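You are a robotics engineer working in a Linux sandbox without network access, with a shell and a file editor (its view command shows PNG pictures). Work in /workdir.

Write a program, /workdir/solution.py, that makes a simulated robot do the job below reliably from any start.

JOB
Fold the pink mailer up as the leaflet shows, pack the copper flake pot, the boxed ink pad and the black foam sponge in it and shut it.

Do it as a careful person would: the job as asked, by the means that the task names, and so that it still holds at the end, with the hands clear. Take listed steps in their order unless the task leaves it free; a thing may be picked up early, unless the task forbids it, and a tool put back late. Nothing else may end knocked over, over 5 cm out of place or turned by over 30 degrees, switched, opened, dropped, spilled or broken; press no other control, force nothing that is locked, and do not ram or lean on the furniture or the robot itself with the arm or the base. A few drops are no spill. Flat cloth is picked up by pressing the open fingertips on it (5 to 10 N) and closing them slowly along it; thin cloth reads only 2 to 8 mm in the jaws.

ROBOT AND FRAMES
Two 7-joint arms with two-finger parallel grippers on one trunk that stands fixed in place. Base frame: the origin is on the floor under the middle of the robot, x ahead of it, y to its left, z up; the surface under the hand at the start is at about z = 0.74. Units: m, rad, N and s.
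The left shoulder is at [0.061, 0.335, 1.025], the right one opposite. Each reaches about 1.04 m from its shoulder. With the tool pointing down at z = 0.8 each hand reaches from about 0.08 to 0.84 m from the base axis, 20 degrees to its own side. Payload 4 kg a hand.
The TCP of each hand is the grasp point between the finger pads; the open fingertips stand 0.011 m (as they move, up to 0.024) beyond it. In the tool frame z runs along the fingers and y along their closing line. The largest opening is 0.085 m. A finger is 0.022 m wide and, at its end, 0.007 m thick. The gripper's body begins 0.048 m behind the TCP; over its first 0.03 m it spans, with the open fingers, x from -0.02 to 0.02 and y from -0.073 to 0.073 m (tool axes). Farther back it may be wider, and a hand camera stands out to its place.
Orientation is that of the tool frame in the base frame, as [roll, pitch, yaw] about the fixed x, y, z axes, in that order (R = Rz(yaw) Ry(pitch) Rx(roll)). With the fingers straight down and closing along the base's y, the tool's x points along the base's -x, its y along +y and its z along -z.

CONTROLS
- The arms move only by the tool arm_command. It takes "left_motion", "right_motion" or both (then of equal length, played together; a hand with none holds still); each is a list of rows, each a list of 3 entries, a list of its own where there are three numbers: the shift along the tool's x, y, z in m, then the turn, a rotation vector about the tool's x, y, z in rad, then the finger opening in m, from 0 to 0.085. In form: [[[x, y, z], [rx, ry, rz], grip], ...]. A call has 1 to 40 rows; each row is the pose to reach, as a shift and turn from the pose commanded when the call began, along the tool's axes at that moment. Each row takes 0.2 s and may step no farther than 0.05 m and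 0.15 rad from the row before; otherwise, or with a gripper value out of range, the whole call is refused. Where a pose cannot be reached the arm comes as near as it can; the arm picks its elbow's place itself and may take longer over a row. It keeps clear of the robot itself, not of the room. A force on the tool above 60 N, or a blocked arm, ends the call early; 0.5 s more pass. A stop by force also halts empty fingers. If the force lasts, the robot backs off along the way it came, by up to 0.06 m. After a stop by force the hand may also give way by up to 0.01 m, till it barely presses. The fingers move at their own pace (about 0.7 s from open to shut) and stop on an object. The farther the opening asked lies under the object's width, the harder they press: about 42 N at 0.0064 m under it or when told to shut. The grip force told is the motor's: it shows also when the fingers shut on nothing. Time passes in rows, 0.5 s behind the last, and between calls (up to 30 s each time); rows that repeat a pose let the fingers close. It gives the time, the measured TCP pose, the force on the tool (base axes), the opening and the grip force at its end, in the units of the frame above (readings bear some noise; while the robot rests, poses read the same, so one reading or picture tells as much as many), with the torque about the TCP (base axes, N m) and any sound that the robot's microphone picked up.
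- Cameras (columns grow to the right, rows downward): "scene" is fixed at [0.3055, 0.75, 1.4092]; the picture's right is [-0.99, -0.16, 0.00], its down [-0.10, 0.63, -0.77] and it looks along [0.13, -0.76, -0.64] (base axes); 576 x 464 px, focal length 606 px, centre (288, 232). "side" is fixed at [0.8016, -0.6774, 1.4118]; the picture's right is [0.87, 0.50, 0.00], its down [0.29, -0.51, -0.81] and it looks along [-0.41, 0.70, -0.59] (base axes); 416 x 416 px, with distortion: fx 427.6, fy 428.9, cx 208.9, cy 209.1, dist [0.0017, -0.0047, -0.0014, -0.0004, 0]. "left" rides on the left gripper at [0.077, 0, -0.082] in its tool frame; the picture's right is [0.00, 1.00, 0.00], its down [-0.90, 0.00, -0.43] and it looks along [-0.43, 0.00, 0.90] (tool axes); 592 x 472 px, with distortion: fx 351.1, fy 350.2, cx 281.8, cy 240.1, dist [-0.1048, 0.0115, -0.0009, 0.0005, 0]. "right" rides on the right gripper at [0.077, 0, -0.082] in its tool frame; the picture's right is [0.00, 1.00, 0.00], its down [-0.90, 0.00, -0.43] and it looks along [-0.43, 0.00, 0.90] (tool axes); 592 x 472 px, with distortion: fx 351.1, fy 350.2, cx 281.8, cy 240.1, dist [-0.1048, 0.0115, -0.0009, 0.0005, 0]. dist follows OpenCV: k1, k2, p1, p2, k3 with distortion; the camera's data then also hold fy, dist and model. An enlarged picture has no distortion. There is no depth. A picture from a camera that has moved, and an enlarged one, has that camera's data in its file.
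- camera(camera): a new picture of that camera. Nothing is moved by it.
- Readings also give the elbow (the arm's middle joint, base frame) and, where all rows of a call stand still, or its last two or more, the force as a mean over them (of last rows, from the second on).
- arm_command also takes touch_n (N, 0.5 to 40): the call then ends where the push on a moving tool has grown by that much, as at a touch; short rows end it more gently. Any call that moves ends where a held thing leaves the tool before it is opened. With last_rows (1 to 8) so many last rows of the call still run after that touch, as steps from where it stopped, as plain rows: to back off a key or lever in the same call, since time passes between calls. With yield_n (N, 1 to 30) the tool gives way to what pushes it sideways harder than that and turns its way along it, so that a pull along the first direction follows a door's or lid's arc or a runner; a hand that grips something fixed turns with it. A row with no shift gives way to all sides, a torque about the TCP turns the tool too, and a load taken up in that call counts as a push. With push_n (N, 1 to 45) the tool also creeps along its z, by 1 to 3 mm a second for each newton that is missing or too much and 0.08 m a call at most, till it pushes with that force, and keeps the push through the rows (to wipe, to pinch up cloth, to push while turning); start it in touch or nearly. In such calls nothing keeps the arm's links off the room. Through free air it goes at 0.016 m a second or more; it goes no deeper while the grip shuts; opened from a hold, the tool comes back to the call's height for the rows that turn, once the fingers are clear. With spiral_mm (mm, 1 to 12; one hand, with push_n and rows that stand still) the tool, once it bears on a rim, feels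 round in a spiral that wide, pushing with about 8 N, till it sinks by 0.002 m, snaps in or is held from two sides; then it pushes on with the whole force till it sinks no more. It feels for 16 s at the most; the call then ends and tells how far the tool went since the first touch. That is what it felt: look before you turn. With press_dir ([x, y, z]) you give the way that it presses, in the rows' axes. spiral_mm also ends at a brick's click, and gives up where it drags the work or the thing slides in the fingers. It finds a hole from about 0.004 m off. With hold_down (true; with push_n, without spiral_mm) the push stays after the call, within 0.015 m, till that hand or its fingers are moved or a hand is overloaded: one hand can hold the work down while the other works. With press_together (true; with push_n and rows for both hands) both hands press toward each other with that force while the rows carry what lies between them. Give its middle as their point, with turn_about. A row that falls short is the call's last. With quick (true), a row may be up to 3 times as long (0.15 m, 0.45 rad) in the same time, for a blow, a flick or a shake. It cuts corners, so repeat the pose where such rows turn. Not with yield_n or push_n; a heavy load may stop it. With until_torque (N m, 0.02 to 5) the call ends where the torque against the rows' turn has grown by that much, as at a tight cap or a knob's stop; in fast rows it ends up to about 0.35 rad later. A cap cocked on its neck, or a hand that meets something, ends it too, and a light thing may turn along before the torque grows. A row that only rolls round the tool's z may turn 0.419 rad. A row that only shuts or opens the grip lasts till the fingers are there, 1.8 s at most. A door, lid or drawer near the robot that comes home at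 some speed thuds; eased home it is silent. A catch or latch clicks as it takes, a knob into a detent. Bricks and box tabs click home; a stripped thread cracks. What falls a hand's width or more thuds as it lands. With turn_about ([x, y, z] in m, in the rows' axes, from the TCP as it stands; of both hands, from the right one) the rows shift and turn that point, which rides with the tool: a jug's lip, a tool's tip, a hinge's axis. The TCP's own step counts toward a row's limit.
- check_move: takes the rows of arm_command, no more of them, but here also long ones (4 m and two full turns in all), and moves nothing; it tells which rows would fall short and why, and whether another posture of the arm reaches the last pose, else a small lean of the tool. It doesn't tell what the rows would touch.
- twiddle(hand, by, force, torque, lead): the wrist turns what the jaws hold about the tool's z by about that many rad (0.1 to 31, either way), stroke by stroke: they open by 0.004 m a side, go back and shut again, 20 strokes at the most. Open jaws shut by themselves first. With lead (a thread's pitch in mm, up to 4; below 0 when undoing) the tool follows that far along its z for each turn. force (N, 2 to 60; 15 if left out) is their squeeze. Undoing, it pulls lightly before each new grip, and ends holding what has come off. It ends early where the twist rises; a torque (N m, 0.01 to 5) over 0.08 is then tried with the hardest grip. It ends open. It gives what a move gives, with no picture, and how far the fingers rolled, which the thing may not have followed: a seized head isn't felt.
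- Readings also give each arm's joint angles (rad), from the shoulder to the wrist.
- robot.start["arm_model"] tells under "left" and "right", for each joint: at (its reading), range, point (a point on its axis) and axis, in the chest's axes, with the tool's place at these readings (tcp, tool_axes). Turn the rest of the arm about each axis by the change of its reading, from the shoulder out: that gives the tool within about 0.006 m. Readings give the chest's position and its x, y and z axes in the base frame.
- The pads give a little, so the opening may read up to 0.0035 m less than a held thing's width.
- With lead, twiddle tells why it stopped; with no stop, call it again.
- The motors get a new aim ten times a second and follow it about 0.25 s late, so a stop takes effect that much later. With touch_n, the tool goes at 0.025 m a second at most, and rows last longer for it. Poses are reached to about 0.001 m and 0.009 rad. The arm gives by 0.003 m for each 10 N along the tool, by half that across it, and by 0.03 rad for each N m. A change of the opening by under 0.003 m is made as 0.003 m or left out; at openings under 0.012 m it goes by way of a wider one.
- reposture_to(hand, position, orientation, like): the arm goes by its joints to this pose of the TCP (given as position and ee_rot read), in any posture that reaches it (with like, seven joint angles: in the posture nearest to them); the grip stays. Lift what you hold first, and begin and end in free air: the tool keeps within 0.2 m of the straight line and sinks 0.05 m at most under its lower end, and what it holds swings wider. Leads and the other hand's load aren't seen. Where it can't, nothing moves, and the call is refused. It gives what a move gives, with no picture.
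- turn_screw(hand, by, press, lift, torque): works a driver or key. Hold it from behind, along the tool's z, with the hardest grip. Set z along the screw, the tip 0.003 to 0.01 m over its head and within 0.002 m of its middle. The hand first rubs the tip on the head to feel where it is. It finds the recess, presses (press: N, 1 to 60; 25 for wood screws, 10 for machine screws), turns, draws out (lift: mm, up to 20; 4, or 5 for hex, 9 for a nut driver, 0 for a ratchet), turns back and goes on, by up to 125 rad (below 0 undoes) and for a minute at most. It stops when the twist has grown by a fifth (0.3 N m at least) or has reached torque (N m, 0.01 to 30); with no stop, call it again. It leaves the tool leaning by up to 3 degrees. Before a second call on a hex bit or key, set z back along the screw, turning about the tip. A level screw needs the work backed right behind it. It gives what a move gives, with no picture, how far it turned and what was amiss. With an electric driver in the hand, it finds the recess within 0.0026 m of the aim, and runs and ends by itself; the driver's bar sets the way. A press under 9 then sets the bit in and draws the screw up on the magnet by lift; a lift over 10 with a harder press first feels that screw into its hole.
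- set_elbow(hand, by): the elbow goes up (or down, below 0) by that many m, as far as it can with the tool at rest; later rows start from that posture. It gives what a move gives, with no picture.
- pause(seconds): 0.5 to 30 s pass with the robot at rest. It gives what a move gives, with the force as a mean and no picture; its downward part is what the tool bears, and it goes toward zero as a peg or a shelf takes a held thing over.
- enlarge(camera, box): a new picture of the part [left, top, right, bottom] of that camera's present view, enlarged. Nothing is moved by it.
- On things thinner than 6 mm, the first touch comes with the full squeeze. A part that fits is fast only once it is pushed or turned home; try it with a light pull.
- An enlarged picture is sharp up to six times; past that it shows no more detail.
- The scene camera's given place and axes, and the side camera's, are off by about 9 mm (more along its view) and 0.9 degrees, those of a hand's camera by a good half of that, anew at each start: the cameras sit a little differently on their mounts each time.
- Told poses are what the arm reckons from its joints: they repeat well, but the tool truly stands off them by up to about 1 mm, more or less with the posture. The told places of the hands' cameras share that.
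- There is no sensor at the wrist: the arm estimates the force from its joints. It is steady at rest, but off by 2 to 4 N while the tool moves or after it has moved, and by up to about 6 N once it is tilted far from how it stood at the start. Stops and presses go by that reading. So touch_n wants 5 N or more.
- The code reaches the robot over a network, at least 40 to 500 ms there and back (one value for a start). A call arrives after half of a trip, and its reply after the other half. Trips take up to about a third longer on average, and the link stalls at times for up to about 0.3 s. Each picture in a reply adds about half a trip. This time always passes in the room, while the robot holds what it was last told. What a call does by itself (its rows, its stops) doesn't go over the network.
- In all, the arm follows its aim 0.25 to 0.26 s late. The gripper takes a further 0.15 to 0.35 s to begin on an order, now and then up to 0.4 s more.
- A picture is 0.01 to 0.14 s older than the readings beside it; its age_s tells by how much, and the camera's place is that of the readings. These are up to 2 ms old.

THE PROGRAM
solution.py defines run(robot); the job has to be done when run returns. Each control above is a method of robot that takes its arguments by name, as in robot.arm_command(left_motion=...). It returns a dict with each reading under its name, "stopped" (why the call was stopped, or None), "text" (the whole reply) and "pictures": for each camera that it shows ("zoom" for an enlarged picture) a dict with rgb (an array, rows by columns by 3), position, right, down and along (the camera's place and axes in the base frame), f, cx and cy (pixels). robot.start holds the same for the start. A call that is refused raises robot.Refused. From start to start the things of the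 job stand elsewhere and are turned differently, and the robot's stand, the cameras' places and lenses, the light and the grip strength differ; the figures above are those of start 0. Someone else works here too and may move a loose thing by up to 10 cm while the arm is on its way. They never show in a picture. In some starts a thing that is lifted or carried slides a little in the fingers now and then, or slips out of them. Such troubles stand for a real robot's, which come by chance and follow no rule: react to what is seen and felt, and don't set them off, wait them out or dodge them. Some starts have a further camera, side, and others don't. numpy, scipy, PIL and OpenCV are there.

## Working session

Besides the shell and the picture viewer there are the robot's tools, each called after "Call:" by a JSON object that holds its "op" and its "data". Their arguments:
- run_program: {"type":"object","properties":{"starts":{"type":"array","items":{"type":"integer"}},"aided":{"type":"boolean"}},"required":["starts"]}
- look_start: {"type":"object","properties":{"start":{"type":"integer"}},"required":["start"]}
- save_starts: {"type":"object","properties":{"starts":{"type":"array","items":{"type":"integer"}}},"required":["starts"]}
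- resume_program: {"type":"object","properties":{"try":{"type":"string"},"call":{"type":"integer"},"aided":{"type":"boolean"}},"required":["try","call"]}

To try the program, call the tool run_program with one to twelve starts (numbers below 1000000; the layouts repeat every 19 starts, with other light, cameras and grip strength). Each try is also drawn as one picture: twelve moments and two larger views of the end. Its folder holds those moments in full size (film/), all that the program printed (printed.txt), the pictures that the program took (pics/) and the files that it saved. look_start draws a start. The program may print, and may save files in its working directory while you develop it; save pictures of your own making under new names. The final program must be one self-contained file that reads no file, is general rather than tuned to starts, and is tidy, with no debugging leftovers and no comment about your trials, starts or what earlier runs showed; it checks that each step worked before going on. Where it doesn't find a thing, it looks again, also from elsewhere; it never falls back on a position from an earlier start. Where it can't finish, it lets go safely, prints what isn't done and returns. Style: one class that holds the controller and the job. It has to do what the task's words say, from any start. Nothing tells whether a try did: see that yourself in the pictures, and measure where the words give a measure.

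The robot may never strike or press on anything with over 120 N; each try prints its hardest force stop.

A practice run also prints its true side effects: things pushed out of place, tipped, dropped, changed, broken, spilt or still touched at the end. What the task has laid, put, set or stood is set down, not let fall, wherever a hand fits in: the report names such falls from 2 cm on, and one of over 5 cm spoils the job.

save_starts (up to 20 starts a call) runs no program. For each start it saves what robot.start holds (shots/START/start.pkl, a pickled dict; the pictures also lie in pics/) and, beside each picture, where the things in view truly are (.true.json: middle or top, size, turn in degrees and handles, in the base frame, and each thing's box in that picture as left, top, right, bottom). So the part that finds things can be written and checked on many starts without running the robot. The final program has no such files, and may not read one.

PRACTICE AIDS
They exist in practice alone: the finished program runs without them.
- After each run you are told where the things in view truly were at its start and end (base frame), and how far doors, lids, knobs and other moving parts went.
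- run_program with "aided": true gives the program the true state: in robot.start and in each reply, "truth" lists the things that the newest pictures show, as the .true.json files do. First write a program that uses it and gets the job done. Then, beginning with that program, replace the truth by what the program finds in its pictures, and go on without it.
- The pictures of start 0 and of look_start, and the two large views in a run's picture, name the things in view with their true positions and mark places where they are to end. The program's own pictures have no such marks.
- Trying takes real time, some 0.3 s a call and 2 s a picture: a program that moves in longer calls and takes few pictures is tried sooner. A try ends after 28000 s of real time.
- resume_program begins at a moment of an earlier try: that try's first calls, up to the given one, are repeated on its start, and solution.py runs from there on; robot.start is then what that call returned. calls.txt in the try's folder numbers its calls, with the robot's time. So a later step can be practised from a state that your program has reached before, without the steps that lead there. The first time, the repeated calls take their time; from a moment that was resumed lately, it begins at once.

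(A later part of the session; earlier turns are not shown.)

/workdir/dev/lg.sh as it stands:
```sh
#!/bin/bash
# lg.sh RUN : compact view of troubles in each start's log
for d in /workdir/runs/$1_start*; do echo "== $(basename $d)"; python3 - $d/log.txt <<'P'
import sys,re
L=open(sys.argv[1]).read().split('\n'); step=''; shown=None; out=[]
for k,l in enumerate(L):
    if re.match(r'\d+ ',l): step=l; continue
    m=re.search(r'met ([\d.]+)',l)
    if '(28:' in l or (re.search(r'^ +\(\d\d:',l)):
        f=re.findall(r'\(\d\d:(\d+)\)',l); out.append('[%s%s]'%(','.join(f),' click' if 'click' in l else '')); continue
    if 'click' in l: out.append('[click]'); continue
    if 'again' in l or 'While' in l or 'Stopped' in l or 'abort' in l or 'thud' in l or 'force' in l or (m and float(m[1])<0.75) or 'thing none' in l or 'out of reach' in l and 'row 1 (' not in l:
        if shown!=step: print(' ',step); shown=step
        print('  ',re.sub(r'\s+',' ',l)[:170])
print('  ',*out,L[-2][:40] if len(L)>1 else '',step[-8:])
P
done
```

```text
truly, parts that move: pink mailer left front ear turns from 90 (shut) to 0 (open) degrees: -0 at the start, -37.1 to 172 on the way, 89.5 at the end; pink mailer left wall top turns from 90 (shut) to 0 (open) degrees: 0 at the start, 0 to 98.1 on the way, 92.2 at the end; pink mailer left inner wall turns from 90 (shut) to 0 (open) degrees: 0 at the start, 0 to 107.8 on the way, 87.1 at the end; pink mailer left outer wall turns from 90 (shut) to 0 (open) degrees: -0 at the start, -0.2 to 90.4 on the way, 89.6 at the end; pink mailer left back ear turns from 90 (shut) to 0 (open) degrees: 0 at the start, -1.4 to 172 on the way, 89.5 at the end; pink mailer right inner wall turns from 90 (shut) to 0 (open) degrees: 0 at the start, 0 to 121.2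 on the way, 85.8 at the end; pink mailer front wall turns from 90 (shut) to 0 (open) degrees: 0 at the start, 0 to 150.9 on the way, 89.2 at the end; pink mailer right wall top turns from 90 (shut) to 0 (open) degrees: 0 at the start, 0 to 94.9 on the way, 93.6 at the end
1 again; The mailer is folded, packed and shut.

start 22: the program ran to its end; ended at 819 s after 368 calls; force stops 0; side effects: none; picture: runs/069_start22/film.png
truly, at the start (base frame, m): pink mailer middle [0.559, 0.118, 0.741], turned -58.0 degrees; copper flake pot middle [0.495, 0.442, 0.756], turned -146.0 degrees; pink mailer inside top [0.562, 0.12, 0.743], turned -58.0 degrees; boxed ink pad middle [0.51, -0.199, 0.751], turned 105.0 degrees; black foam sponge middle [0.592, -0.24, 0.749]; pink mailer right front ear middle [0.545, -0.025, 0.741], turned to -0.0 degrees (shut 90.0, open 0.0); pink mailer left outer wall middle [0.493, 0.224, 0.741], turned to -0.0 degrees (shut 90.0, open 0.0); pink mailer left wall top middle [0.475, 0.254, 0.741], turned to 0.0 degrees (shut 90.0, open 0.0); pink mailer right inner wall middle [0.661, -0.047, 0.741], turned to 0.0 degrees (shut 90.0, open 0.0); pink mailer right wall top middle [0.643, -0.018, 0.741], turned to 0.0 degrees (shut 90.0, open 0.0); pink mailer left inner wall middle [0.457, 0.283, 0.741], turned to 0.0 degrees (shut 90.0, open 0.0); pink mailer right outer wall middle [0.624, 0.012, 0.741], turned to -0.0 degrees (shut 90.0, open 0.0); pink mailer left back ear middle [0.572, 0.261, 0.741], turned to 0.0 degrees (shut 90.0, open 0.0); pink mailer left front ear middle [0.425, 0.17, 0.741], turned to -0.0 degrees (shut 90.0, open 0.0); pink mailer front wall middle [0.484, 0.072, 0.741], turned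 to 0.0 degrees (shut 90.0, open 0.0); pink mailer back wall middle [0.634, 0.164, 0.741], turned to -0.0 degrees (shut 90.0, open 0.0)
truly, at the end (base frame, m): pink mailer middle [0.495, 0.002, 0.741], turned -89.0 degrees; copper flake pot middle [0.52, 0.026, 0.759], turned -179.0 degrees; pink mailer inside top [0.499, 0.002, 0.743], turned -89.0 degrees; boxed ink pad middle [0.469, 0.013, 0.754], turned -180.0 degrees; black foam sponge middle [0.521, -0.028, 0.752]; pink mailer left wall top middle [0.494, 0.092, 0.804], turned to 93.3 degrees (shut 90.0, open 0.0); pink mailer right wall top middle [0.496, -0.088, 0.804], turned to 91.1 degrees (shut 90.0, open 0.0); pink mailer left front ear middle [0.463, 0.092, 0.772], turned to 89.5 degrees (shut 90.0, open 0.0); pink mailer left outer wall middle [0.494, 0.095, 0.773], turned to 89.6 degrees (shut 90.0, open 0.0); pink mailer right front ear middle [0.465, -0.089, 0.772], turned to 89.5 degrees (shut 90.0, open 0.0); pink mailer right outer wall middle [0.496, -0.092, 0.773], turned to 89.6 degrees (shut 90.0, open 0.0); pink mailer left lid wing middle [0.495, 0.082, 0.781], turned to 95.1 degrees (shut 90.0, open 0.0); pink mailer left inner wall middle [0.494, 0.088, 0.773], turned to 86.1 degrees (shut 90.0, open 0.0); pink mailer right inner wall middle [0.496, -0.084, 0.773], turned to 88.3 degrees (shut 90.0, open 0.0); pink mailer right lid wing middle [0.497, -0.078, 0.781], turned to 95.5 degrees (shut 90.0, open 0.0); pink mailer left back ear middle [0.525, 0.092, 0.771], turned to 89.5 degrees (shut 90.0, open 0.0)
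truly, parts that move: pink mailer right front ear turns from 90 (shut) to 0 (open) degrees: -0 at the start, -34.7 to 171.3 on the way, 89.5 at the end; pink mailer left outer wall turns from 90 (shut) to 0 (open) degrees: -0 at the start, -0.1 to 90.4 on the way, 89.6 at the end; pink mailer left wall top turns from 90 (shut) to 0 (open) degrees: 0 at the start, 0 to 98.2 on the way, 93.3 at the end; pink mailer right inner wall turns from 90 (shut) to 0 (open) degrees: 0 at the start, 0 to 122.9 on the way, 88.3 at the end; pink mailer right wall top turns from 90 (shut) to 0 (open) degrees: 0 at the start, 0 to 92.4 on the way, 91.1 at the end; pink mailer left inner wall turns from 90 (shut) to 0 (open) degrees: 0 at the start, 0 to 107.4 on the way, 86.1 at the end; pink mailer right outer wall turns from 90 (shut) to 0 (open) degrees: -0 at the start, -0 to 94.5 on the way, 89.6 at the end; pink mailer left back ear turns from 90 (shut) to 0 (open) degrees: 0 at the start, -1.4 to 172 on the way, 89.5 at the end
0 again; The mailer is folded, packed and shut.

start 23: the program ran to its end; ended at 850 s after 392 calls; force stops 0; side effects: none; picture: runs/069_start23/film.png
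truly, at the start (base frame, m): pink mailer middle [0.545, -0.068, 0.741], turned -105.0 degrees; copper flake pot middle [0.484, 0.289, 0.756], turned 171.0 degrees; pink mailer inside top [0.548, -0.069, 0.743], turned -105.0 degrees; boxed ink pad middle [0.432, -0.32, 0.751], turned -36.0 degrees; black foam sponge middle [0.615, -0.355, 0.749]; pink mailer left inner wall middle [0.593, 0.119, 0.741], turned to 0.0 degrees (shut 90.0, open 0.0); pink mailer left wall top middle [0.585, 0.086, 0.741], turned to 0.0 degrees (shut 90.0, open 0.0); pink mailer left front ear middle [0.49, 0.065, 0.741], turned to -0.0 degrees (shut 90.0, open 0.0); pink mailer left outer wall middle [0.576, 0.053, 0.741], turned to -0.0 degrees (shut 90.0, open 0.0); pink mailer right inner wall middle [0.496, -0.256, 0.741], turned to 0.0 degrees (shut 90.0, open 0.0); pink mailer right wall top middle [0.504, -0.223, 0.741], turned to 0.0 degrees (shut 90.0, open 0.0); pink mailer left back ear middle [0.657, 0.021, 0.741], turned to 0.0 degrees (shut 90.0, open 0.0); pink mailer right outer wall middle [0.513, -0.189, 0.741], turned to -0.0 degrees (shut 90.0, open 0.0); pink mailer front wall middle [0.46, -0.046, 0.741], turned to 0.0 degrees (shut 90.0, open 0.0); pink mailer right front ear middle [0.432, -0.158, 0.741], turned to -0.0 degrees (shut 90.0, open 0.0); pink mailer right back ear middle [0.6, -0.202, 0.741], turned to 0.0 degrees (shut 90.0, open 0.0)
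truly, at the end (base frame, m): pink mailer middle [0.496, 0.002, 0.741], turned -90.0 degrees; boxed ink pad middle [0.47, 0.013, 0.754], turned -1.0 degrees; pink mailer left wall top middle [0.496, 0.092, 0.804], turned to 93.7 degrees (shut 90.0, open 0.0); pink mailer right wall top middle [0.496, -0.088, 0.804], turned to 93.6 degrees (shut 90.0, open 0.0); pink mailer left outer wall middle [0.496, 0.096, 0.773], turned to 89.6 degrees (shut 90.0, open 0.0); pink mailer right outer wall middle [0.496, -0.091, 0.773], turned to 89.6 degrees (shut 90.0, open 0.0); pink mailer left lid wing middle [0.497, 0.082, 0.781], turned to 95.4 degrees (shut 90.0, open 0.0); pink mailer right inner wall middle [0.496, -0.084, 0.773], turned to 85.8 degrees (shut 90.0, open 0.0); pink mailer right lid wing middle [0.496, -0.078, 0.781], turned to 95.7 degrees (shut 90.0, open 0.0); pink mailer lid middle [0.496, 0.002, 0.804], turned to 89.5 degrees (shut 90.0, open 0.0); pink mailer tuck flap middle [0.442, 0.002, 0.775], turned to 90.1 degrees (shut 90.0, open 0.0); pink mailer front wall middle [0.439, 0.002, 0.773], turned to 89.2 degrees (shut 90.0, open 0.0)
truly, parts that move: pink mailer left inner wall turns from 90 (shut) to 0 (open) degrees: 0 at the start, 0 to 107.4 on the way, 85.7 at the end; pink mailer left wall top turns from 90 (shut) to 0 (open) degrees: 0 at the start, 0 to 98.7 on the way, 93.7 at the end; pink mailer left front ear turns from 90 (shut) to 0 (open) degrees: -0 at the start, -35.8 to 172 on the way, 89.5 at the end; pink mailer left outer wall turns from 90 (shut) to 0 (open) degrees: -0 at the start, -0 to 90.4 on the way, 89.6 at the end; pink mailer right inner wall turns from 90 (shut) to 0 (open) degrees: 0 at the start, 0 to 122.4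 on the way, 85.8 at the end; pink mailer right wall top turns from 90 (shut) to 0 (open) degrees: 0 at the start, 0 to 94.8 on the way, 93.6 at the end; pink mailer left back ear turns from 90 (shut) to 0 (open) degrees: 0 at the start, -1.3 to 172 on the way, 89.5 at the end; pink mailer right outer wall turns from 90 (shut) to 0 (open) degrees: -0 at the start, -0 to 93.9 on the way, 89.6 at the end
1 again; The mailer is folded, packed and shut.

start 26: the program ran to its end; ended at 878 s after 414 calls; force stops 0; side effects: none; picture: runs/069_start26/film.png
truly, at the start (base frame, m): pink mailer middle [0.531, -0.001, 0.741], turned 111.0 degrees; copper flake pot middle [0.393, 0.274, 0.756], turned -165.0 degrees; pink mailer inside top [0.528, -0.002, 0.743], turned 111.0 degrees; boxed ink pad middle [0.404, -0.306, 0.751], turned -76.0 degrees; black foam sponge middle [0.489, -0.265, 0.749]; pink mailer left back ear middle [0.491, -0.139, 0.741], turned to 0.0 degrees (shut 90.0, open 0.0); pink mailer left inner wall middle [0.6, -0.182, 0.741], turned to 0.0 degrees (shut 90.0, open 0.0); pink mailer left lid wing middle [0.405, -0.161, 0.741], turned to 0.0 degrees (shut 90.0, open 0.0); pink mailer left wall top middle [0.588, -0.15, 0.741], turned to 0.0 degrees (shut 90.0, open 0.0); pink mailer left outer wall middle [0.575, -0.118, 0.741], turned to -0.0 degrees (shut 90.0, open 0.0); pink mailer right wall top middle [0.475, 0.149, 0.741], turned to 0.0 degrees (shut 90.0, open 0.0); pink mailer right outer wall middle [0.487, 0.116, 0.741], turned to -0.0 degrees (shut 90.0, open 0.0); pink mailer right inner wall middle [0.463, 0.181, 0.741], turned to 0.0 degrees (shut 90.0, open 0.0); pink mailer right front ear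 middle [0.572, 0.137, 0.741], turned to -0.0 degrees (shut 90.0, open 0.0); pink mailer back wall middle [0.449, -0.032, 0.741], turned to -0.0 degrees (shut 90.0, open 0.0); pink mailer right back ear middle [0.41, 0.076, 0.741], turned to 0.0 degrees (shut 90.0, open 0.0)
truly, at the end (base frame, m): pink mailer middle [0.497, 0.005, 0.741], turned -87.0 degrees; copper flake pot middle [0.52, 0.031, 0.759], turned -178.0 degrees; pink mailer inside top [0.501, 0.005, 0.743], turned -87.0 degrees; boxed ink pad middle [0.471, 0.015, 0.754], turned 3.0 degrees; black foam sponge middle [0.513, -0.014, 0.756]; pink mailer left wall top middle [0.492, 0.095, 0.804], turned to 91.6 degrees (shut 90.0, open 0.0); pink mailer right wall top middle [0.502, -0.085, 0.804], turned to 91.4 degrees (shut 90.0, open 0.0); pink mailer left front ear middle [0.46, 0.093, 0.772], turned to 89.5 degrees (shut 90.0, open 0.0); pink mailer left outer wall middle [0.491, 0.098, 0.773], turned to 89.6 degrees (shut 90.0, open 0.0); pink mailer left inner wall middle [0.492, 0.091, 0.773], turned to 87.7 degrees (shut 90.0, open 0.0); pink mailer left lid wing middle [0.492, 0.082, 0.783], turned to 102.4 degrees (shut 90.0, open 0.0); pink mailer right outer wall middle [0.502, -0.089, 0.773], turned to 89.6 degrees (shut 90.0, open 0.0); pink mailer right lid wing middle [0.501, -0.075, 0.782], turned to 95.2 degrees (shut 90.0, open 0.0); pink mailer right inner wall middle [0.502, -0.081, 0.773], turned to 88.0 degrees (shut 90.0, open 0.0); pink mailer lid middle [0.497, 0.005, 0.805], turned to 88.0 degrees (shut 90.0, open 0.0); pink mailer tuck flap middle [0.443, 0.002, 0.778], turned to 91.6 degrees (shut 90.0, open 0.0)
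truly, parts that move: pink mailer left back ear turns from 90 (shut) to 0 (open) degrees: 0 at the start, -1.3 to 171.9 on the way, 89.5 at the end; pink mailer left inner wall turns from 90 (shut) to 0 (open) degrees: 0 at the start, 0 to 108.4 on the way, 87.7 at the end; pink mailer left lid wing turns from 90 (shut) to 0 (open) degrees: 0 at the start, -2.8 to 172 on the way, 102.4 at the end; pink mailer left wall top turns from 90 (shut) to 0 (open) degrees: 0 at the start, 0 to 98.2 on the way, 91.6 at the end; pink mailer left outer wall turns from 90 (shut) to 0 (open) degrees: -0 at the start, -0 to 90.4 on the way, 89.6 at the end; pink mailer right wall top turns from 90 (shut) to 0 (open) degrees: 0 at the start, 0 to 92.8 on the way, 91.4 at the end; pink mailer right outer wall turns from 90 (shut) to 0 (open) degrees: -0 at the start, -0 to 94.7 on the way, 89.6 at the end; pink mailer right inner wall turns from 90 (shut) to 0 (open) degrees: 0 at the start, 0 to 123.8 on the way, 88 at the end
2 again; The mailer is folded, packed and shut.

start 27: the program ran to its end; ended at 903 s after 358 calls; force stops 0; side effects: none; picture: runs/069_start27/film.png
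truly, at the start (base frame, m): pink mailer middle [0.376, 0.015, 0.741], turned -89.0 degrees; copper flake pot middle [0.301, 0.36, 0.756], turned 168.0 degrees; pink mailer inside top [0.38, 0.015, 0.743], turned -89.0 degrees; boxed ink pad middle [0.312, -0.302, 0.751], turned -135.0 degrees; black foam sponge middle [0.442, -0.253, 0.749]; pink mailer left lid wing middle [0.548, 0.125, 0.741], turned to 0.0 degrees (shut 90.0, open 0.0); pink mailer left back ear middle [0.46, 0.132, 0.741], turned to 0.0 degrees (shut 90.0, open 0.0); pink mailer left wall top middle [0.372, 0.175, 0.741], turned to 0.0 degrees (shut 90.0, open 0.0); pink mailer left outer wall middle [0.373, 0.14, 0.741], turned to -0.0 degrees (shut 90.0, open 0.0); pink mailer lid middle [0.551, 0.019, 0.741], turned to -0.0 degrees (shut 90.0, open 0.0); pink mailer left inner wall middle [0.372, 0.209, 0.741], turned to 0.0 degrees (shut 90.0, open 0.0); pink mailer back wall middle [0.464, 0.017, 0.741], turned to -0.0 degrees (shut 90.0, open 0.0); pink mailer tuck flap middle [0.633, 0.021, 0.741], turned to -0.0 degrees (shut 90.0, open 0.0); pink mailer right back ear middle [0.466, -0.098, 0.741], turned to 0.0 degrees (shut 90.0, open 0.0); pink mailer right lid wing middle [0.554, -0.086, 0.741], turned to 0.0 degrees (shut 90.0, open 0.0); pink mailer right inner wall middle [0.381, -0.179, 0.741], turned to 0.0 degrees (shut 90.0, open 0.0)
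truly, at the end (base frame, m): pink mailer middle [0.5, 0.005, 0.741], turned -89.0 degrees; copper flake pot middle [0.522, 0.028, 0.759], turned 93.0 degrees; pink mailer inside top [0.504, 0.005, 0.743], turned -89.0 degrees; boxed ink pad middle [0.471, 0.015, 0.754], turned -90.0 degrees; black foam sponge middle [0.527, -0.026, 0.752]; pink mailer left wall top middle [0.499, 0.095, 0.804], turned to 93.3 degrees (shut 90.0, open 0.0); pink mailer right wall top middle [0.501, -0.086, 0.804], turned to 92.9 degrees (shut 90.0, open 0.0); pink mailer left front ear middle [0.467, 0.094, 0.772], turned to 89.5 degrees (shut 90.0, open 0.0); pink mailer left outer wall middle [0.499, 0.098, 0.773], turned to 89.6 degrees (shut 90.0, open 0.0); pink mailer right front ear middle [0.47, -0.086, 0.772], turned to 89.5 degrees (shut 90.0, open 0.0); pink mailer left inner wall middle [0.499, 0.091, 0.773], turned to 86.0 degrees (shut 90.0, open 0.0); pink mailer left lid wing middle [0.5, 0.084, 0.78], turned to 96.7 degrees (shut 90.0, open 0.0); pink mailer right outer wall middle [0.502, -0.089, 0.773], turned to 89.6 degrees (shut 90.0, open 0.0); pink mailer left back ear middle [0.53, 0.095, 0.771], turned to 89.5 degrees (shut 90.0, open 0.0); pink mailer right inner wall middle [0.501, -0.082, 0.773], turned to 86.5 degrees (shut 90.0, open 0.0); pink mailer right lid wing middle [0.502, -0.075, 0.78], turned to 96.7 degrees (shut 90.0, open 0.0)
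truly, parts that move: pink mailer left lid wing turns from 90 (shut) to 0 (open) degrees: 0 at the start, -0.3 to 172 on the way, 96.7 at the end; pink mailer left back ear turns from 90 (shut) to 0 (open) degrees: 0 at the start, -1.2 to 172 on the way, 89.5 at the end; pink mailer left wall top turns from 90 (shut) to 0 (open) degrees: 0 at the start, 0 to 98.5 on the way, 93.3 at the end; pink mailer left outer wall turns from 90 (shut) to 0 (open) degrees: -0 at the start, -0 to 90.4 on the way, 89.6 at the end; pink mailer lid turns from 90 (shut) to 0 (open) degrees: -0 at the start, -3.5 to 90.1 on the way, 90.1 at the end; pink mailer left inner wall turns from 90 (shut) to 0 (open) degrees: 0 at the start, 0 to 106.9 on the way, 86 at the end; pink mailer back wall turns from 90 (shut) to 0 (open) degrees: -0 at the start, -0.3 to 135.7 on the way, 91.1 at the end; pink mailer tuck flap turns from 90 (shut) to 0 (open) degrees: -0 at the start, -0 to 113.8 on the way, 89.6 at the end
0 again; The mailer is folded, packed and shut.

start 29: the program ran to its end; ended at 822 s after 382 calls; force stops 0; side effects: none; picture: runs/069_start29/film.png
truly, at the start (base frame, m): pink mailer middle [0.35, -0.038, 0.741], turned -82.0 degrees; copper flake pot middle [0.37, 0.272, 0.756], turned -156.0 degrees; pink mailer inside top [0.354, -0.037, 0.743], turned -82.0 degrees; boxed ink pad middle [0.333, -0.406, 0.751], turned -105.0 degrees; black foam sponge middle [0.418, -0.358, 0.749]; pink mailer left back ear middle [0.419, 0.088, 0.741], turned to 0.0 degrees (shut 90.0, open 0.0); pink mailer left lid wing middle [0.508, 0.091, 0.741], turned to 0.0 degrees (shut 90.0, open 0.0); pink mailer back wall middle [0.437, -0.025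, 0.741], turned to -0.0 degrees (shut 90.0, open 0.0); pink mailer left outer wall middle [0.332, 0.086, 0.741], turned to -0.0 degrees (shut 90.0, open 0.0); pink mailer lid middle [0.523, -0.013, 0.741], turned to -0.0 degrees (shut 90.0, open 0.0); pink mailer left wall top middle [0.327, 0.12, 0.741], turned to 0.0 degrees (shut 90.0, open 0.0); pink mailer left inner wall middle [0.322, 0.154, 0.741], turned to 0.0 degrees (shut 90.0, open 0.0); pink mailer tuck flap middle [0.604, -0.001, 0.741], turned to -0.0 degrees (shut 90.0, open 0.0); pink mailer left front ear middle [0.248, 0.064, 0.741], turned to -0.0 degrees (shut 90.0, open 0.0); pink mailer right inner wall middle [0.377, -0.23, 0.741], turned to 0.0 degrees (shut 90.0, open 0.0); pink mailer right lid wing middle [0.538, -0.117, 0.741], turned to 0.0 degrees (shut 90.0, open 0.0)
truly, at the end (base frame, m): pink mailer middle [0.497, 0.005, 0.741], turned -90.0 degrees; copper flake pot middle [0.521, 0.029, 0.759], turned -177.0 degrees; boxed ink pad middle [0.47, 0.016, 0.754], turned -90.0 degrees; black foam sponge middle [0.52, -0.026, 0.752]; pink mailer left wall top middle [0.497, 0.095, 0.805], turned to 88.2 degrees (shut 90.0, open 0.0); pink mailer right wall top middle [0.497, -0.085, 0.804], turned to 92.1 degrees (shut 90.0, open 0.0); pink mailer left front ear middle [0.465, 0.095, 0.772], turned to 89.5 degrees (shut 90.0, open 0.0); pink mailer left outer wall middle [0.497, 0.098, 0.773], turned to 89.6 degrees (shut 90.0, open 0.0); pink mailer right front ear middle [0.465, -0.085, 0.772], turned to 89.5 degrees (shut 90.0, open 0.0); pink mailer left lid wing middle [0.497, 0.085, 0.78], turned to 95.0 degrees (shut 90.0, open 0.0); pink mailer right outer wall middle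 [0.497, -0.089, 0.773], turned to 89.6 degrees (shut 90.0, open 0.0); pink mailer left back ear middle [0.528, 0.095, 0.771], turned to 89.5 degrees (shut 90.0, open 0.0); pink mailer right inner wall middle [0.497, -0.082, 0.773], turned to 87.3 degrees (shut 90.0, open 0.0); pink mailer right lid wing middle [0.497, -0.075, 0.78], turned to 95.6 degrees (shut 90.0, open 0.0); pink mailer right back ear middle [0.527, -0.085, 0.771], turned to 89.5 degrees (shut 90.0, open 0.0); pink mailer lid middle [0.497, 0.005, 0.803], turned to 90.5 degrees (shut 90.0, open 0.0)
truly, parts that move: pink mailer left back ear turns from 90 (shut) to 0 (open) degrees: 0 at the start, -1.3 to 171 on the way, 89.5 at the end; pink mailer left lid wing turns from 90 (shut) to 0 (open) degrees: 0 at the start, -0.2 to 172 on the way, 95 at the end; pink mailer back wall turns from 90 (shut) to 0 (open) degrees: -0 at the start, -0 to 136.5 on the way, 91.2 at the end; pink mailer left outer wall turns from 90 (shut) to 0 (open) degrees: -0 at the start, -0.1 to 90.4 on the way, 89.6 at the end; pink mailer lid turns from 90 (shut) to 0 (open) degrees: -0 at the start, -3.2 to 90.5 on the way, 90.5 at the end; pink mailer left wall top turns from 90 (shut) to 0 (open) degrees: 0 at the start, 0 to 98.2 on the way, 88.2 at the end; pink mailer left inner wall turns from 90 (shut) to 0 (open) degrees: 0 at the start, 0 to 108.4 on the way, 91.1 at the end; pink mailer tuck flap turns from 90 (shut) to 0 (open) degrees: -0 at the start, -0 to 110.8 on the way, 89.2 at the end
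1 again; The mailer is folded, packed and shut.

start 31: the program ran to its end; ended at 879 s after 417 calls; force stops 0; side effects: none; picture: runs/069_start31/film.png
truly, at the start (base frame, m): pink mailer middle [0.442, -0.047, 0.741], turned -58.0 degrees; copper flake pot middle [0.426, 0.244, 0.756], turned 143.0 degrees; pink mailer inside top [0.445, -0.045, 0.743], turned -58.0 degrees; boxed ink pad middle [0.389, -0.325, 0.751], turned -62.0 degrees; black foam sponge middle [0.474, -0.374, 0.749]; pink mailer left lid wing middle [0.536, 0.134, 0.741], turned to 0.0 degrees (shut 90.0, open 0.0); pink mailer left back ear middle [0.455, 0.097, 0.741], turned to 0.0 degrees (shut 90.0, open 0.0); pink mailer lid middle [0.59, 0.045, 0.741], turned to -0.0 degrees (shut 90.0, open 0.0); pink mailer back wall middle [0.517, -0.001, 0.741], turned to -0.0 degrees (shut 90.0, open 0.0); pink mailer tuck flap middle [0.661, 0.088, 0.741], turned to -0.0 degrees (shut 90.0, open 0.0); pink mailer left outer wall middle [0.376, 0.06, 0.741], turned to -0.0 degrees (shut 90.0, open 0.0); pink mailer left wall top middle [0.358, 0.089, 0.741], turned to 0.0 degrees (shut 90.0, open 0.0); pink mailer right lid wing middle [0.646, -0.045, 0.741], turned to 0.0 degrees (shut 90.0, open 0.0); pink mailer left inner wall middle [0.34, 0.119, 0.741], turned to 0.0 degrees (shut 90.0, open 0.0); pink mailer right back ear middle [0.576, -0.099, 0.741], turned to 0.0 degrees (shut 90.0, open 0.0); pink mailer right front ear middle [0.428, -0.19, 0.741], turned to -0.0 degrees (shut 90.0, open 0.0)
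truly, at the end (base frame, m): pink mailer middle [0.492, 0.011, 0.741], turned -89.0 degrees; copper flake pot middle [0.51, 0.033, 0.759], turned 88.0 degrees; pink mailer inside top [0.496, 0.011, 0.743], turned -89.0 degrees; boxed ink pad middle [0.463, 0.02, 0.754], turned 1.0 degrees; black foam sponge middle [0.516, -0.021, 0.752]; pink mailer left wall top middle [0.491, 0.101, 0.804], turned to 91.0 degrees (shut 90.0, open 0.0); pink mailer right wall top middle [0.493, -0.079, 0.804], turned to 92.4 degrees (shut 90.0, open 0.0); pink mailer left outer wall middle [0.491, 0.104, 0.773], turned to 89.6 degrees (shut 90.0, open 0.0); pink mailer left inner wall middle [0.491, 0.097, 0.773], turned to 88.4 degrees (shut 90.0, open 0.0); pink mailer left lid wing middle [0.492, 0.091, 0.779], turned to 95.1 degrees (shut 90.0, open 0.0); pink mailer right outer wall middle [0.493, -0.083, 0.773], turned to 89.6 degrees (shut 90.0, open 0.0); pink mailer right inner wall middle [0.493, -0.075, 0.773], turned to 86.9 degrees (shut 90.0, open 0.0); pink mailer right lid wing middle [0.493, -0.069, 0.779], turned to 95.2 degrees (shut 90.0, open 0.0); pink mailer lid middle [0.492, 0.011, 0.803], turned to 90.9 degrees (shut 90.0, open 0.0); pink mailer front wall middle [0.435, 0.01, 0.773], turned to 89.2 degrees (shut 90.0, open 0.0); pink mailer tuck flap middle [0.438, 0.01, 0.773], turned to 88.7 degrees (shut 90.0, open 0.0)
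truly, parts that move: pink mailer left lid wing turns from 90 (shut) to 0 (open) degrees: 0 at the start, -2.3 to 172 on the way, 95.1 at the end; pink mailer left back ear turns from 90 (shut) to 0 (open) degrees: 0 at the start, -1.4 to 172 on the way, 89.5 at the end; pink mailer lid turns from 90 (shut) to 0 (open) degrees: -0 at the start, -3.6 to 90.9 on the way, 90.9 at the end; pink mailer back wall turns from 90 (shut) to 0 (open) degrees: -0 at the start, -0.2 to 136.1 on the way, 91.2 at the end; pink mailer tuck flap turns from 90 (shut) to 0 (open) degrees: -0 at the start, -0 to 102.8 on the way, 88.7 at the end; pink mailer left outer wall turns from 90 (shut) to 0 (open) degrees: -0 at the start, -0.1 to 90.4 on the way, 89.6 at the end; pink mailer left wall top turns from 90 (shut) to 0 (open) degrees: 0 at the start, 0 to 98.9 on the way, 91 at the end; pink mailer right lid wing turns from 90 (shut) to 0 (open) degrees: 0 at the start, -1 to 172 on the way, 95.2 at the end
1 again; The mailer is folded, packed and shut.

start 33: the program ran to its end; ended at 1004 s after 408 calls; force stops 1, the hardest at 60 N; side effects: none; picture: runs/069_start33/film.png
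truly, at the start (base frame, m): pink mailer middle [0.566, 0.035, 0.741], turned -29.0 degrees; copper flake pot middle [0.468, 0.332, 0.756], turned -164.0 degrees; pink mailer inside top [0.568, 0.039, 0.743], turned -29.0 degrees; boxed ink pad middle [0.493, -0.274, 0.751], turned -66.0 degrees; black foam sponge middle [0.595, -0.34, 0.749]; pink mailer left back ear middle [0.508, 0.167, 0.741], turned to 0.0 degrees (shut 90.0, open 0.0); pink mailer left lid wing middle [0.56, 0.239, 0.741], turned to 0.0 degrees (shut 90.0, open 0.0); pink mailer left outer wall middle [0.457, 0.097, 0.741], turned to -0.0 degrees (shut 90.0, open 0.0); pink mailer left wall top middle [0.427, 0.114, 0.741], turned to 0.0 degrees (shut 90.0, open 0.0); pink mailer left inner wall middle [0.397, 0.131, 0.741], turned to 0.0 degrees (shut 90.0, open 0.0); pink mailer back wall middle [0.609, 0.112, 0.741], turned to -0.0 degrees (shut 90.0, open 0.0); pink mailer lid middle [0.652, 0.187, 0.741], turned to -0.0 degrees (shut 90.0, open 0.0); pink mailer left front ear middle [0.423, 0.017, 0.741], turned to -0.0 degrees (shut 90.0, open 0.0); pink mailer tuck flap middle [0.692, 0.259, 0.741], turned to -0.0 degrees (shut 90.0, open 0.0); pink mailer front wall middle [0.523, -0.041, 0.741], turned to 0.0 degrees (shut 90.0, open 0.0); pink mailer right lid wing middle [0.743, 0.136, 0.741], turned to 0.0 degrees (shut 90.0, open 0.0)
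truly, at the end (base frame, m): pink mailer middle [0.502, 0.013, 0.741], turned -88.0 degrees; boxed ink pad middle [0.473, 0.022, 0.754], turned 3.0 degrees; pink mailer left wall top middle [0.498, 0.103, 0.805], turned to 89.2 degrees (shut 90.0, open 0.0); pink mailer left outer wall middle [0.498, 0.106, 0.773], turned to 89.6 degrees (shut 90.0, open 0.0); pink mailer right wall top middle [0.505, -0.077, 0.804], turned to 92.1 degrees (shut 90.0, open 0.0); pink mailer left inner wall middle [0.498, 0.099, 0.774], turned to 90.1 degrees (shut 90.0, open 0.0); pink mailer left lid wing middle [0.5, 0.092, 0.781], turned to 97.4 degrees (shut 90.0, open 0.0); pink mailer right outer wall middle [0.505, -0.081, 0.773], turned to 89.6 degrees (shut 90.0, open 0.0); pink mailer right inner wall middle [0.505, -0.073, 0.773], turned to 87.2 degrees (shut 90.0, open 0.0); pink mailer right lid wing middle [0.506, -0.067, 0.781], turned to 96.2 degrees (shut 90.0, open 0.0); pink mailer lid middle [0.503, 0.013, 0.804], turned to 90.4 degrees (shut 90.0, open 0.0); pink mailer tuck flap middle [0.448, 0.011, 0.775], turned to 89.2 degrees (shut 90.0, open 0.0); pink mailer front wall middle [0.445, 0.011, 0.773], turned to 89.8 degrees (shut 90.0, open 0.0); pink mailer back wall middle [0.558, 0.015, 0.773], turned to 90.3 degrees (shut 90.0, open 0.0)
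truly, parts that move: pink mailer left back ear turns from 90 (shut) to 0 (open) degrees: 0 at the start, -1.4 to 172 on the way, 89.5 at the end; pink mailer left lid wing turns from 90 (shut) to 0 (open) degrees: 0 at the start, -0.2 to 172 on the way, 97.4 at the end; pink mailer left outer wall turns from 90 (shut) to 0 (open) degrees: -0 at the start, -0.1 to 90.4 on the way, 89.6 at the end; pink mailer left wall top turns from 90 (shut) to 0 (open) degrees: 0 at the start, 0 to 98.5 on the way, 89.2 at the end; pink mailer left inner wall turns from 90 (shut) to 0 (open) degrees: 0 at the start, 0 to 107.3 on the way, 90.1 at the end; pink mailer back wall turns from 90 (shut) to 0 (open) degrees: -0 at the start, -0.1 to 136 on the way, 90.3 at the end; pink mailer lid turns from 90 (shut) to 0 (open) degrees: -0 at the start, -4 to 90.4 on the way, 90.4 at the end; pink mailer left front ear turns from 90 (shut) to 0 (open) degrees: -0 at the start, -35.1 to 172 on the way, 89.5 at the end
2 again; The mailer is folded, packed and shut.

start 34: the program ran to its end; ended at 864 s after 420 calls; force stops 1, the hardest at 60 N; side effects: none; picture: runs/069_start34/film.png
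truly, at the start (base frame, m): pink mailer middle [0.426, 0.098, 0.741], turned -123.0 degrees; copper flake pot middle [0.367, 0.374, 0.756], turned -133.0 degrees; pink mailer inside top [0.429, 0.096, 0.743], turned -123.0 degrees; boxed ink pad middle [0.336, -0.259, 0.751], turned -161.0 degrees; black foam sponge middle [0.513, -0.256, 0.749]; pink mailer left inner wall middle [0.531, 0.261, 0.741], turned to 0.0 degrees (shut 90.0, open 0.0); pink mailer left wall top middle [0.513, 0.233, 0.741], turned to 0.0 degrees (shut 90.0, open 0.0); pink mailer left outer wall middle [0.494, 0.203, 0.741], turned to -0.0 degrees (shut 90.0, open 0.0); pink mailer left front ear middle [0.415, 0.242, 0.741], turned to -0.0 degrees (shut 90.0, open 0.0); pink mailer left back ear middle [0.561, 0.148, 0.741], turned to 0.0 degrees (shut 90.0, open 0.0); pink mailer right lid wing middle [0.516, -0.085, 0.741], turned to 0.0 degrees (shut 90.0, open 0.0); pink mailer right back ear middle [0.436, -0.045, 0.741], turned to 0.0 degrees (shut 90.0, open 0.0); pink mailer front wall middle [0.352, 0.146, 0.741], turned to 0.0 degrees (shut 90.0, open 0.0); pink mailer left lid wing middle [0.63, 0.092, 0.741], turned to 0.0 degrees (shut 90.0, open 0.0); pink mailer back wall middle [0.5, 0.05, 0.741], turned to -0.0 degrees (shut 90.0, open 0.0); pink mailer tuck flap middle [0.642, -0.041, 0.741], turned to -0.0 degrees (shut 90.0, open 0.0)
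truly, at the end (base frame, m): pink mailer middle [0.494, 0.002, 0.741], turned -89.0 degrees; copper flake pot middle [0.523, 0.028, 0.759], turned -175.0 degrees; pink mailer inside top [0.498, 0.002, 0.743], turned -89.0 degrees; pink mailer left wall top middle [0.492, 0.092, 0.804], turned to 93.6 degrees (shut 90.0, open 0.0); pink mailer right wall top middle [0.496, -0.088, 0.804], turned to 91.1 degrees (shut 90.0, open 0.0); pink mailer left front ear middle [0.46, 0.091, 0.772], turned to 89.5 degrees (shut 90.0, open 0.0); pink mailer left outer wall middle [0.492, 0.095, 0.773], turned to 89.6 degrees (shut 90.0, open 0.0); pink mailer right front ear middle [0.464, -0.089, 0.772], turned to 89.5 degrees (shut 90.0, open 0.0); pink mailer right outer wall middle [0.496, -0.092, 0.773], turned to 89.6 degrees (shut 90.0, open 0.0); pink mailer left lid wing middle [0.493, 0.082, 0.781], turned to 95.7 degrees (shut 90.0, open 0.0); pink mailer left inner wall middle [0.492, 0.088, 0.773], turned to 85.7 degrees (shut 90.0, open 0.0); pink mailer right lid wing middle [0.496, -0.078, 0.781], turned to 94.8 degrees (shut 90.0, open 0.0); pink mailer right inner wall middle [0.495, -0.084, 0.773], turned to 88.3 degrees (shut 90.0, open 0.0); pink mailer left back ear middle [0.523, 0.093, 0.771], turned to 89.5 degrees (shut 90.0, open 0.0); pink mailer right back ear middle [0.526, -0.088, 0.771], turned to 89.5 degrees (shut 90.0, open 0.0); pink mailer lid middle [0.494, 0.002, 0.804], turned to 89.4 degrees (shut 90.0, open 0.0)
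truly, parts that move: pink mailer left inner wall turns from 90 (shut) to 0 (open) degrees: 0 at the start, 0 to 107.2 on the way, 85.7 at the end; pink mailer left wall top turns from 90 (shut) to 0 (open) degrees: 0 at the start, 0 to 98.2 on the way, 93.6 at the end; pink mailer left outer wall turns from 90 (shut) to 0 (open) degrees: -0 at the start, -0.1 to 90.4 on the way, 89.6 at the end; pink mailer left front ear turns from 90 (shut) to 0 (open) degrees: -0 at the start, -36.1 to 172 on the way, 89.5 at the end; pink mailer left back ear turns from 90 (shut) to 0 (open) degrees: 0 at the start, -1.4 to 172 on the way, 89.5 at the end; pink mailer right lid wing turns from 90 (shut) to 0 (open) degrees: 0 at the start, -1.1 to 172 on the way, 94.8 at the end; pink mailer right back ear turns from 90 (shut) to 0 (open) degrees: 0 at the start, -0.7 to 172 on the way, 89.5 at the end; pink mailer front wall turns from 90 (shut) to 0 (open) degrees: 0 at the start, 0 to 150.6 on the way, 89.3 at the end
2 again; The mailer is folded, packed and shut.

start 36: the program ran to its end; ended at 900 s after 394 calls; force stops 1, the hardest at 60 N; side effects: none; picture: runs/069_start36/film.png
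truly, at the start (base frame, m): pink mailer middle [0.572, -0.017, 0.741], turned -31.0 degrees; copper flake pot middle [0.463, 0.262, 0.756], turned -11.0 degrees; pink mailer inside top [0.575, -0.014, 0.743], turned -31.0 degrees; boxed ink pad middle [0.509, -0.276, 0.751], turned 86.0 degrees; black foam sponge middle [0.573, -0.272, 0.749]; pink mailer left lid wing middle [0.572, 0.187, 0.741], turned to 0.0 degrees (shut 90.0, open 0.0); pink mailer left back ear middle [0.518, 0.116, 0.741], turned to 0.0 degrees (shut 90.0, open 0.0); pink mailer left inner wall middle [0.406, 0.082, 0.741], turned to 0.0 degrees (shut 90.0, open 0.0); pink mailer left wall top middle [0.435, 0.065, 0.741], turned to 0.0 degrees (shut 90.0, open 0.0); pink mailer left outer wall middle [0.465, 0.047, 0.741], turned to -0.0 degrees (shut 90.0, open 0.0); pink mailer lid middle [0.662, 0.133, 0.741], turned to -0.0 degrees (shut 90.0, open 0.0); pink mailer back wall middle [0.618, 0.059, 0.741], turned to -0.0 degrees (shut 90.0, open 0.0); pink mailer tuck flap middle [0.704, 0.204, 0.741], turned to -0.0 degrees (shut 90.0, open 0.0); pink mailer left front ear middle [0.429, -0.033, 0.741], turned to -0.0 degrees (shut 90.0, open 0.0); pink mailer front wall middle [0.528, -0.092, 0.741], turned to 0.0 degrees (shut 90.0, open 0.0); pink mailer right front ear middle [0.627, -0.15, 0.741], turned to -0.0 degrees (shut 90.0, open 0.0)
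truly, at the end (base frame, m): pink mailer middle [0.496, 0.002, 0.741], turned -90.0 degrees; copper flake pot middle [0.518, 0.026, 0.759], turned -88.0 degrees; pink mailer inside top [0.5, 0.002, 0.743], turned -90.0 degrees; boxed ink pad middle [0.467, 0.013, 0.754], turned -179.0 degrees; black foam sponge middle [0.518, -0.03, 0.752]; pink mailer left wall top middle [0.496, 0.092, 0.804], turned to 90.6 degrees (shut 90.0, open 0.0); pink mailer right wall top middle [0.496, -0.088, 0.805], turned to 89.5 degrees (shut 90.0, open 0.0); pink mailer left front ear middle [0.464, 0.092, 0.772], turned to 89.5 degrees (shut 90.0, open 0.0); pink mailer left outer wall middle [0.496, 0.096, 0.773], turned to 89.6 degrees (shut 90.0, open 0.0); pink mailer right outer wall middle [0.496, -0.091, 0.773], turned to 89.6 degrees (shut 90.0, open 0.0); pink mailer left inner wall middle [0.496, 0.089, 0.773], turned to 88.8 degrees (shut 90.0, open 0.0); pink mailer left lid wing middle [0.496, 0.081, 0.78], turned to 96.7 degrees (shut 90.0, open 0.0); pink mailer right inner wall middle [0.496, -0.084, 0.774], turned to 89.8 degrees (shut 90.0, open 0.0); pink mailer right lid wing middle [0.496, -0.076, 0.781], turned to 100.3 degrees (shut 90.0, open 0.0); pink mailer lid middle [0.496, 0.002, 0.803], turned to 90.0 degrees (shut 90.0, open 0.0); pink mailer tuck flap middle [0.442, 0.002, 0.774], turned to 89.6 degrees (shut 90.0, open 0.0)
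truly, parts that move: pink mailer left lid wing turns from 90 (shut) to 0 (open) degrees: 0 at the start, -1.7 to 172 on the way, 96.7 at the end; pink mailer left back ear turns from 90 (shut) to 0 (open) degrees: 0 at the start, -1.3 to 172 on the way, 89.5 at the end; pink mailer left inner wall turns from 90 (shut) to 0 (open) degrees: 0 at the start, 0 to 107.9 on the way, 88.8 at the end; pink mailer left wall top turns from 90 (shut) to 0 (open) degrees: 0 at the start, 0 to 98.5 on the way, 90.6 at the end; pink mailer left outer wall turns from 90 (shut) to 0 (open) degrees: -0 at the start, -0 to 90.4 on the way, 89.6 at the end; pink mailer lid turns from 90 (shut) to 0 (open) degrees: -0 at the start, -3.9 to 90 on the way, 90 at the end; pink mailer back wall turns from 90 (shut) to 0 (open) degrees: -0 at the start, -0.1 to 136.5 on the way, 91.1 at the end; pink mailer tuck flap turns from 90 (shut) to 0 (open) degrees: -0 at the start, -0 to 113.5 on the way, 89.6 at the end
1 again; The mailer is folded, packed and shut.
```

```bash
cd /workdir && cp dev/st.py dev/st_069.py && cp dev/body.py dev/body_069.py && bash dev/lg.sh 069
```

```text
== 069_start19
  2 raise the front wall #76 t=129
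    >> 94 left hand out of reach, approached as far as the arm can: row 10 (row 10: joint 6, 7 at its end (1 is at the shoulder); short by 0
   While trying to raise the front wall: out of reach, approached as far as the arm can: row 1 (row 1: joint 6, 7 at its end (1 is at the shoulder); short by 0.026 m and 0.0
    >> 96 left hand out of reach, approached as far as the arm can: row 2 (row 2: joint 6, 7 at its end (1 is at the shoulder); short by 0.0
   [35 click] [42] [click] [36] The mailer is folded, packed and shut. 50 t=763
== 069_start20
  12 pack the copper flake pot #258 t=568
    >> 264 left hand out of reach, approached as far as the arm can: row 2 (row 2: joint 4, 7 at its end (1 is at the shoulder); short by 0.0
    >> 265 left hand out of reach, approached as far as the arm can: row 2 (row 2: joint 4, 7 at its end (1 is at the shoulder); short by 0.0
    >> 274 stopped in row 3 (left hand): the force on the tool changed by as much as was asked; the commanded pose now lies on the row's line
   [35 click] [43,48] [click] [34] The mailer is folded, packed and shut. 55 t=795
== 069_start21
  5 raise the back wall #122 t=235
   While trying to raise the back wall: the fingers did not close on the card
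    #142 again Lfe=-31 Rfe=-31 ('[-0 -0 2]', 0, 0)
   [35 click] [44,48] [click] [35] The mailer is folded, packed and shut. 66 t=794
== 069_start22
   [35,44 click] [49,53] [click] [34] The mailer is folded, packed and shut. 51 t=770
== 069_start23
  2 raise the front wall #75 t=131
    >> 86 left hand out of reach, approached as far as the arm can: row 5 (row 5: the arm would meet the other arm; short by 0.01 m and 0.0 
  14 pack the boxed ink pad #295 t=633
   While trying to pack the boxed ink pad: stopped in row 9 (right hand): the held thing left the tool; the commanded pose is now the measured one
    #318 again Lbe=90 Lfe=90 Li=86 Lo=90 Lt=94 Rbe=90 Rfe=90 Ri=86 Ro=90 Rt=94 ('[-2 -1 1]', 0, 0)
    thing none
   [35 click] [42,49] [click] [36] The mailer is folded, packed and shut. 75 t=802
== 069_start26
  16 fold the left wing #341 t=700
    #361 again Lbe=90 Lfe=90 Li=88 Lo=90 Lt=92 Lw=95 Rfe=90 Ri=88 Ro=90 Rt=92 Rw=95 tuck=55 ('[2 -1 1]', 0, 0)
    #381 again Lfe=90 Li=88 Lo=90 Lt=92 Lw=101 Rfe=90 Ri=88 Ro=90 Rt=91 Rw=95 tuck=44 ('[2 -1 1]', 1, 0)
   [36,42,47,54 click] [53] [click] [35] The mailer is folded, packed and shut. 97 t=831
== 069_start27
  1 clear room round the blank #23 t=56
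    >> 54 stopped in row 3 (right hand): the force on the tool changed by as much as was asked; the commanded pose now lies on the row's lin
   [click] [34,41] [click] [37] The mailer is folded, packed and shut. 41 t=850
== 069_start29
  5 raise the back wall #109 t=218
    >> 110 left hand out of reach, approached as far as the arm can: row 9 (row 9: joint 1 at its end (1 is at the shoulder); short by 0.011 
   While trying to raise the back wall: out of reach, approached as far as the arm can: row 1 (row 1: joint 1 at its end (1 is at the shoulder); short by 0.023 m and 0.017 r
    #124 again Lfe=-33 Rfe=-33 ('[-0 -0 2]', 0, 0)
  10 roll the right side wall #199 t=426
   While trying to roll the right side wall: stopped in row 4 (right hand): the held thing left the tool; the commanded pose is now the measured one
  12 pack the copper flake pot #265 t=564
    >> 271 left hand out of reach, approached as far as the arm can: row 2 (row 2: joint 4, 7 at its end (1 is at the shoulder); short by 0.0
    >> 273 left hand out of reach, approached as far as the arm can: row 2 (row 2: joint 4, 7 at its end (1 is at the shoulder); short by 0.0
    >> 281 stopped in row 3 (left hand): the force on the tool changed by as much as was asked; the commanded pose now lies on the row's line
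   [35 click] [click] [36] The mailer is folded, packed and shut. 63 t=773
== 069_start31
  14 pack the boxed ink pad #319 t=664
   While trying to pack the boxed ink pad: the fingers missed the boxed ink pad
    #341 again Lbe=90 Lfe=90 Li=88 Lo=90 Lt=91 Rbe=90 Rfe=90 Ri=86 Ro=90 Rt=93 ('[-1 -1 1]', 0, 0)
   [35,42,49,53,53,52,52,53] [click] [35,42] [click] [34] The mailer is folded, packed and shut. 00 t=830
== 069_start33
  2 raise the front wall #75 t=147
    >> 85 stopped in row 11 (left hand): the force on the tool passed its limit at 60 N (the readings are from after the stop); the commande
   While trying to raise the front wall: stopped in row 11 (left hand): the force on the tool passed its limit at 60 N (the readings are from after the stop); the commanded 
    #100 again ('[-0 1 1]', 0, 0)
  17 shut the lid #371 t=897
    #391 again B=91 F=90 Lbe=90 Lfe=90 Li=90 Lo=90 Lt=89 Lw=97 Rfe=90 Ri=87 Ro=90 Rt=92 Rw=96 lid=47 tuck=42 ('[0 1 1]', 0, 0)
   [35 click] [41,47] [click] [35] The mailer is folded, packed and shut. 71 t=897
== 069_start34
  1 clear room round the blank #23 t=49
   While trying to clear room round the blank: the fingers missed the copper flake pot
    #51 again ('[1 -0 1]', 0, 0)
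    thing none
  2 raise the front wall #99 t=166
    >> 120 stopped in row 17 (right hand): the force on the tool passed its limit at 60 N (the readings are from after the stop); the command
   While trying to raise the front wall: stopped in row 17 (right hand): the force on the tool passed its limit at 60 N (the readings are from after the stop); the commanded
    #135 again F=12 ('[1 0 1]', -1, 0)
   [36,43 click] [50] [click] [36] The mailer is folded, packed and shut. 03 t=817
== 069_start36
  4 crease the front wall #108 t=217
    >> 116 stopped in row 14 (right hand): the force on the tool passed its limit at 60 N (the readings are from after the stop); the command
   While trying to crease the front wall: stopped in row 14 (right hand): the force on the tool passed its limit at 60 N (the readings are from after the stop); the commande
    >> 122 right hand out of reach, approached as far as the arm can: row 3 (row 3: joint 6 at its end (1 is at the shoulder); short by 0.035
  15 fold the tuck flap and the right wing #317 t=703
    #340 again Lbe=90 Lfe=90 Li=89 Lo=90 Lt=91 Rfe=90 Ri=90 Ro=90 Rt=90 Rw=96 tuck=49 ('[-0 0 1]', 0, 0)
   [34,41,48 click] [54,52] [click] [35] The mailer is folded, packed and shut. 76 t=851
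```

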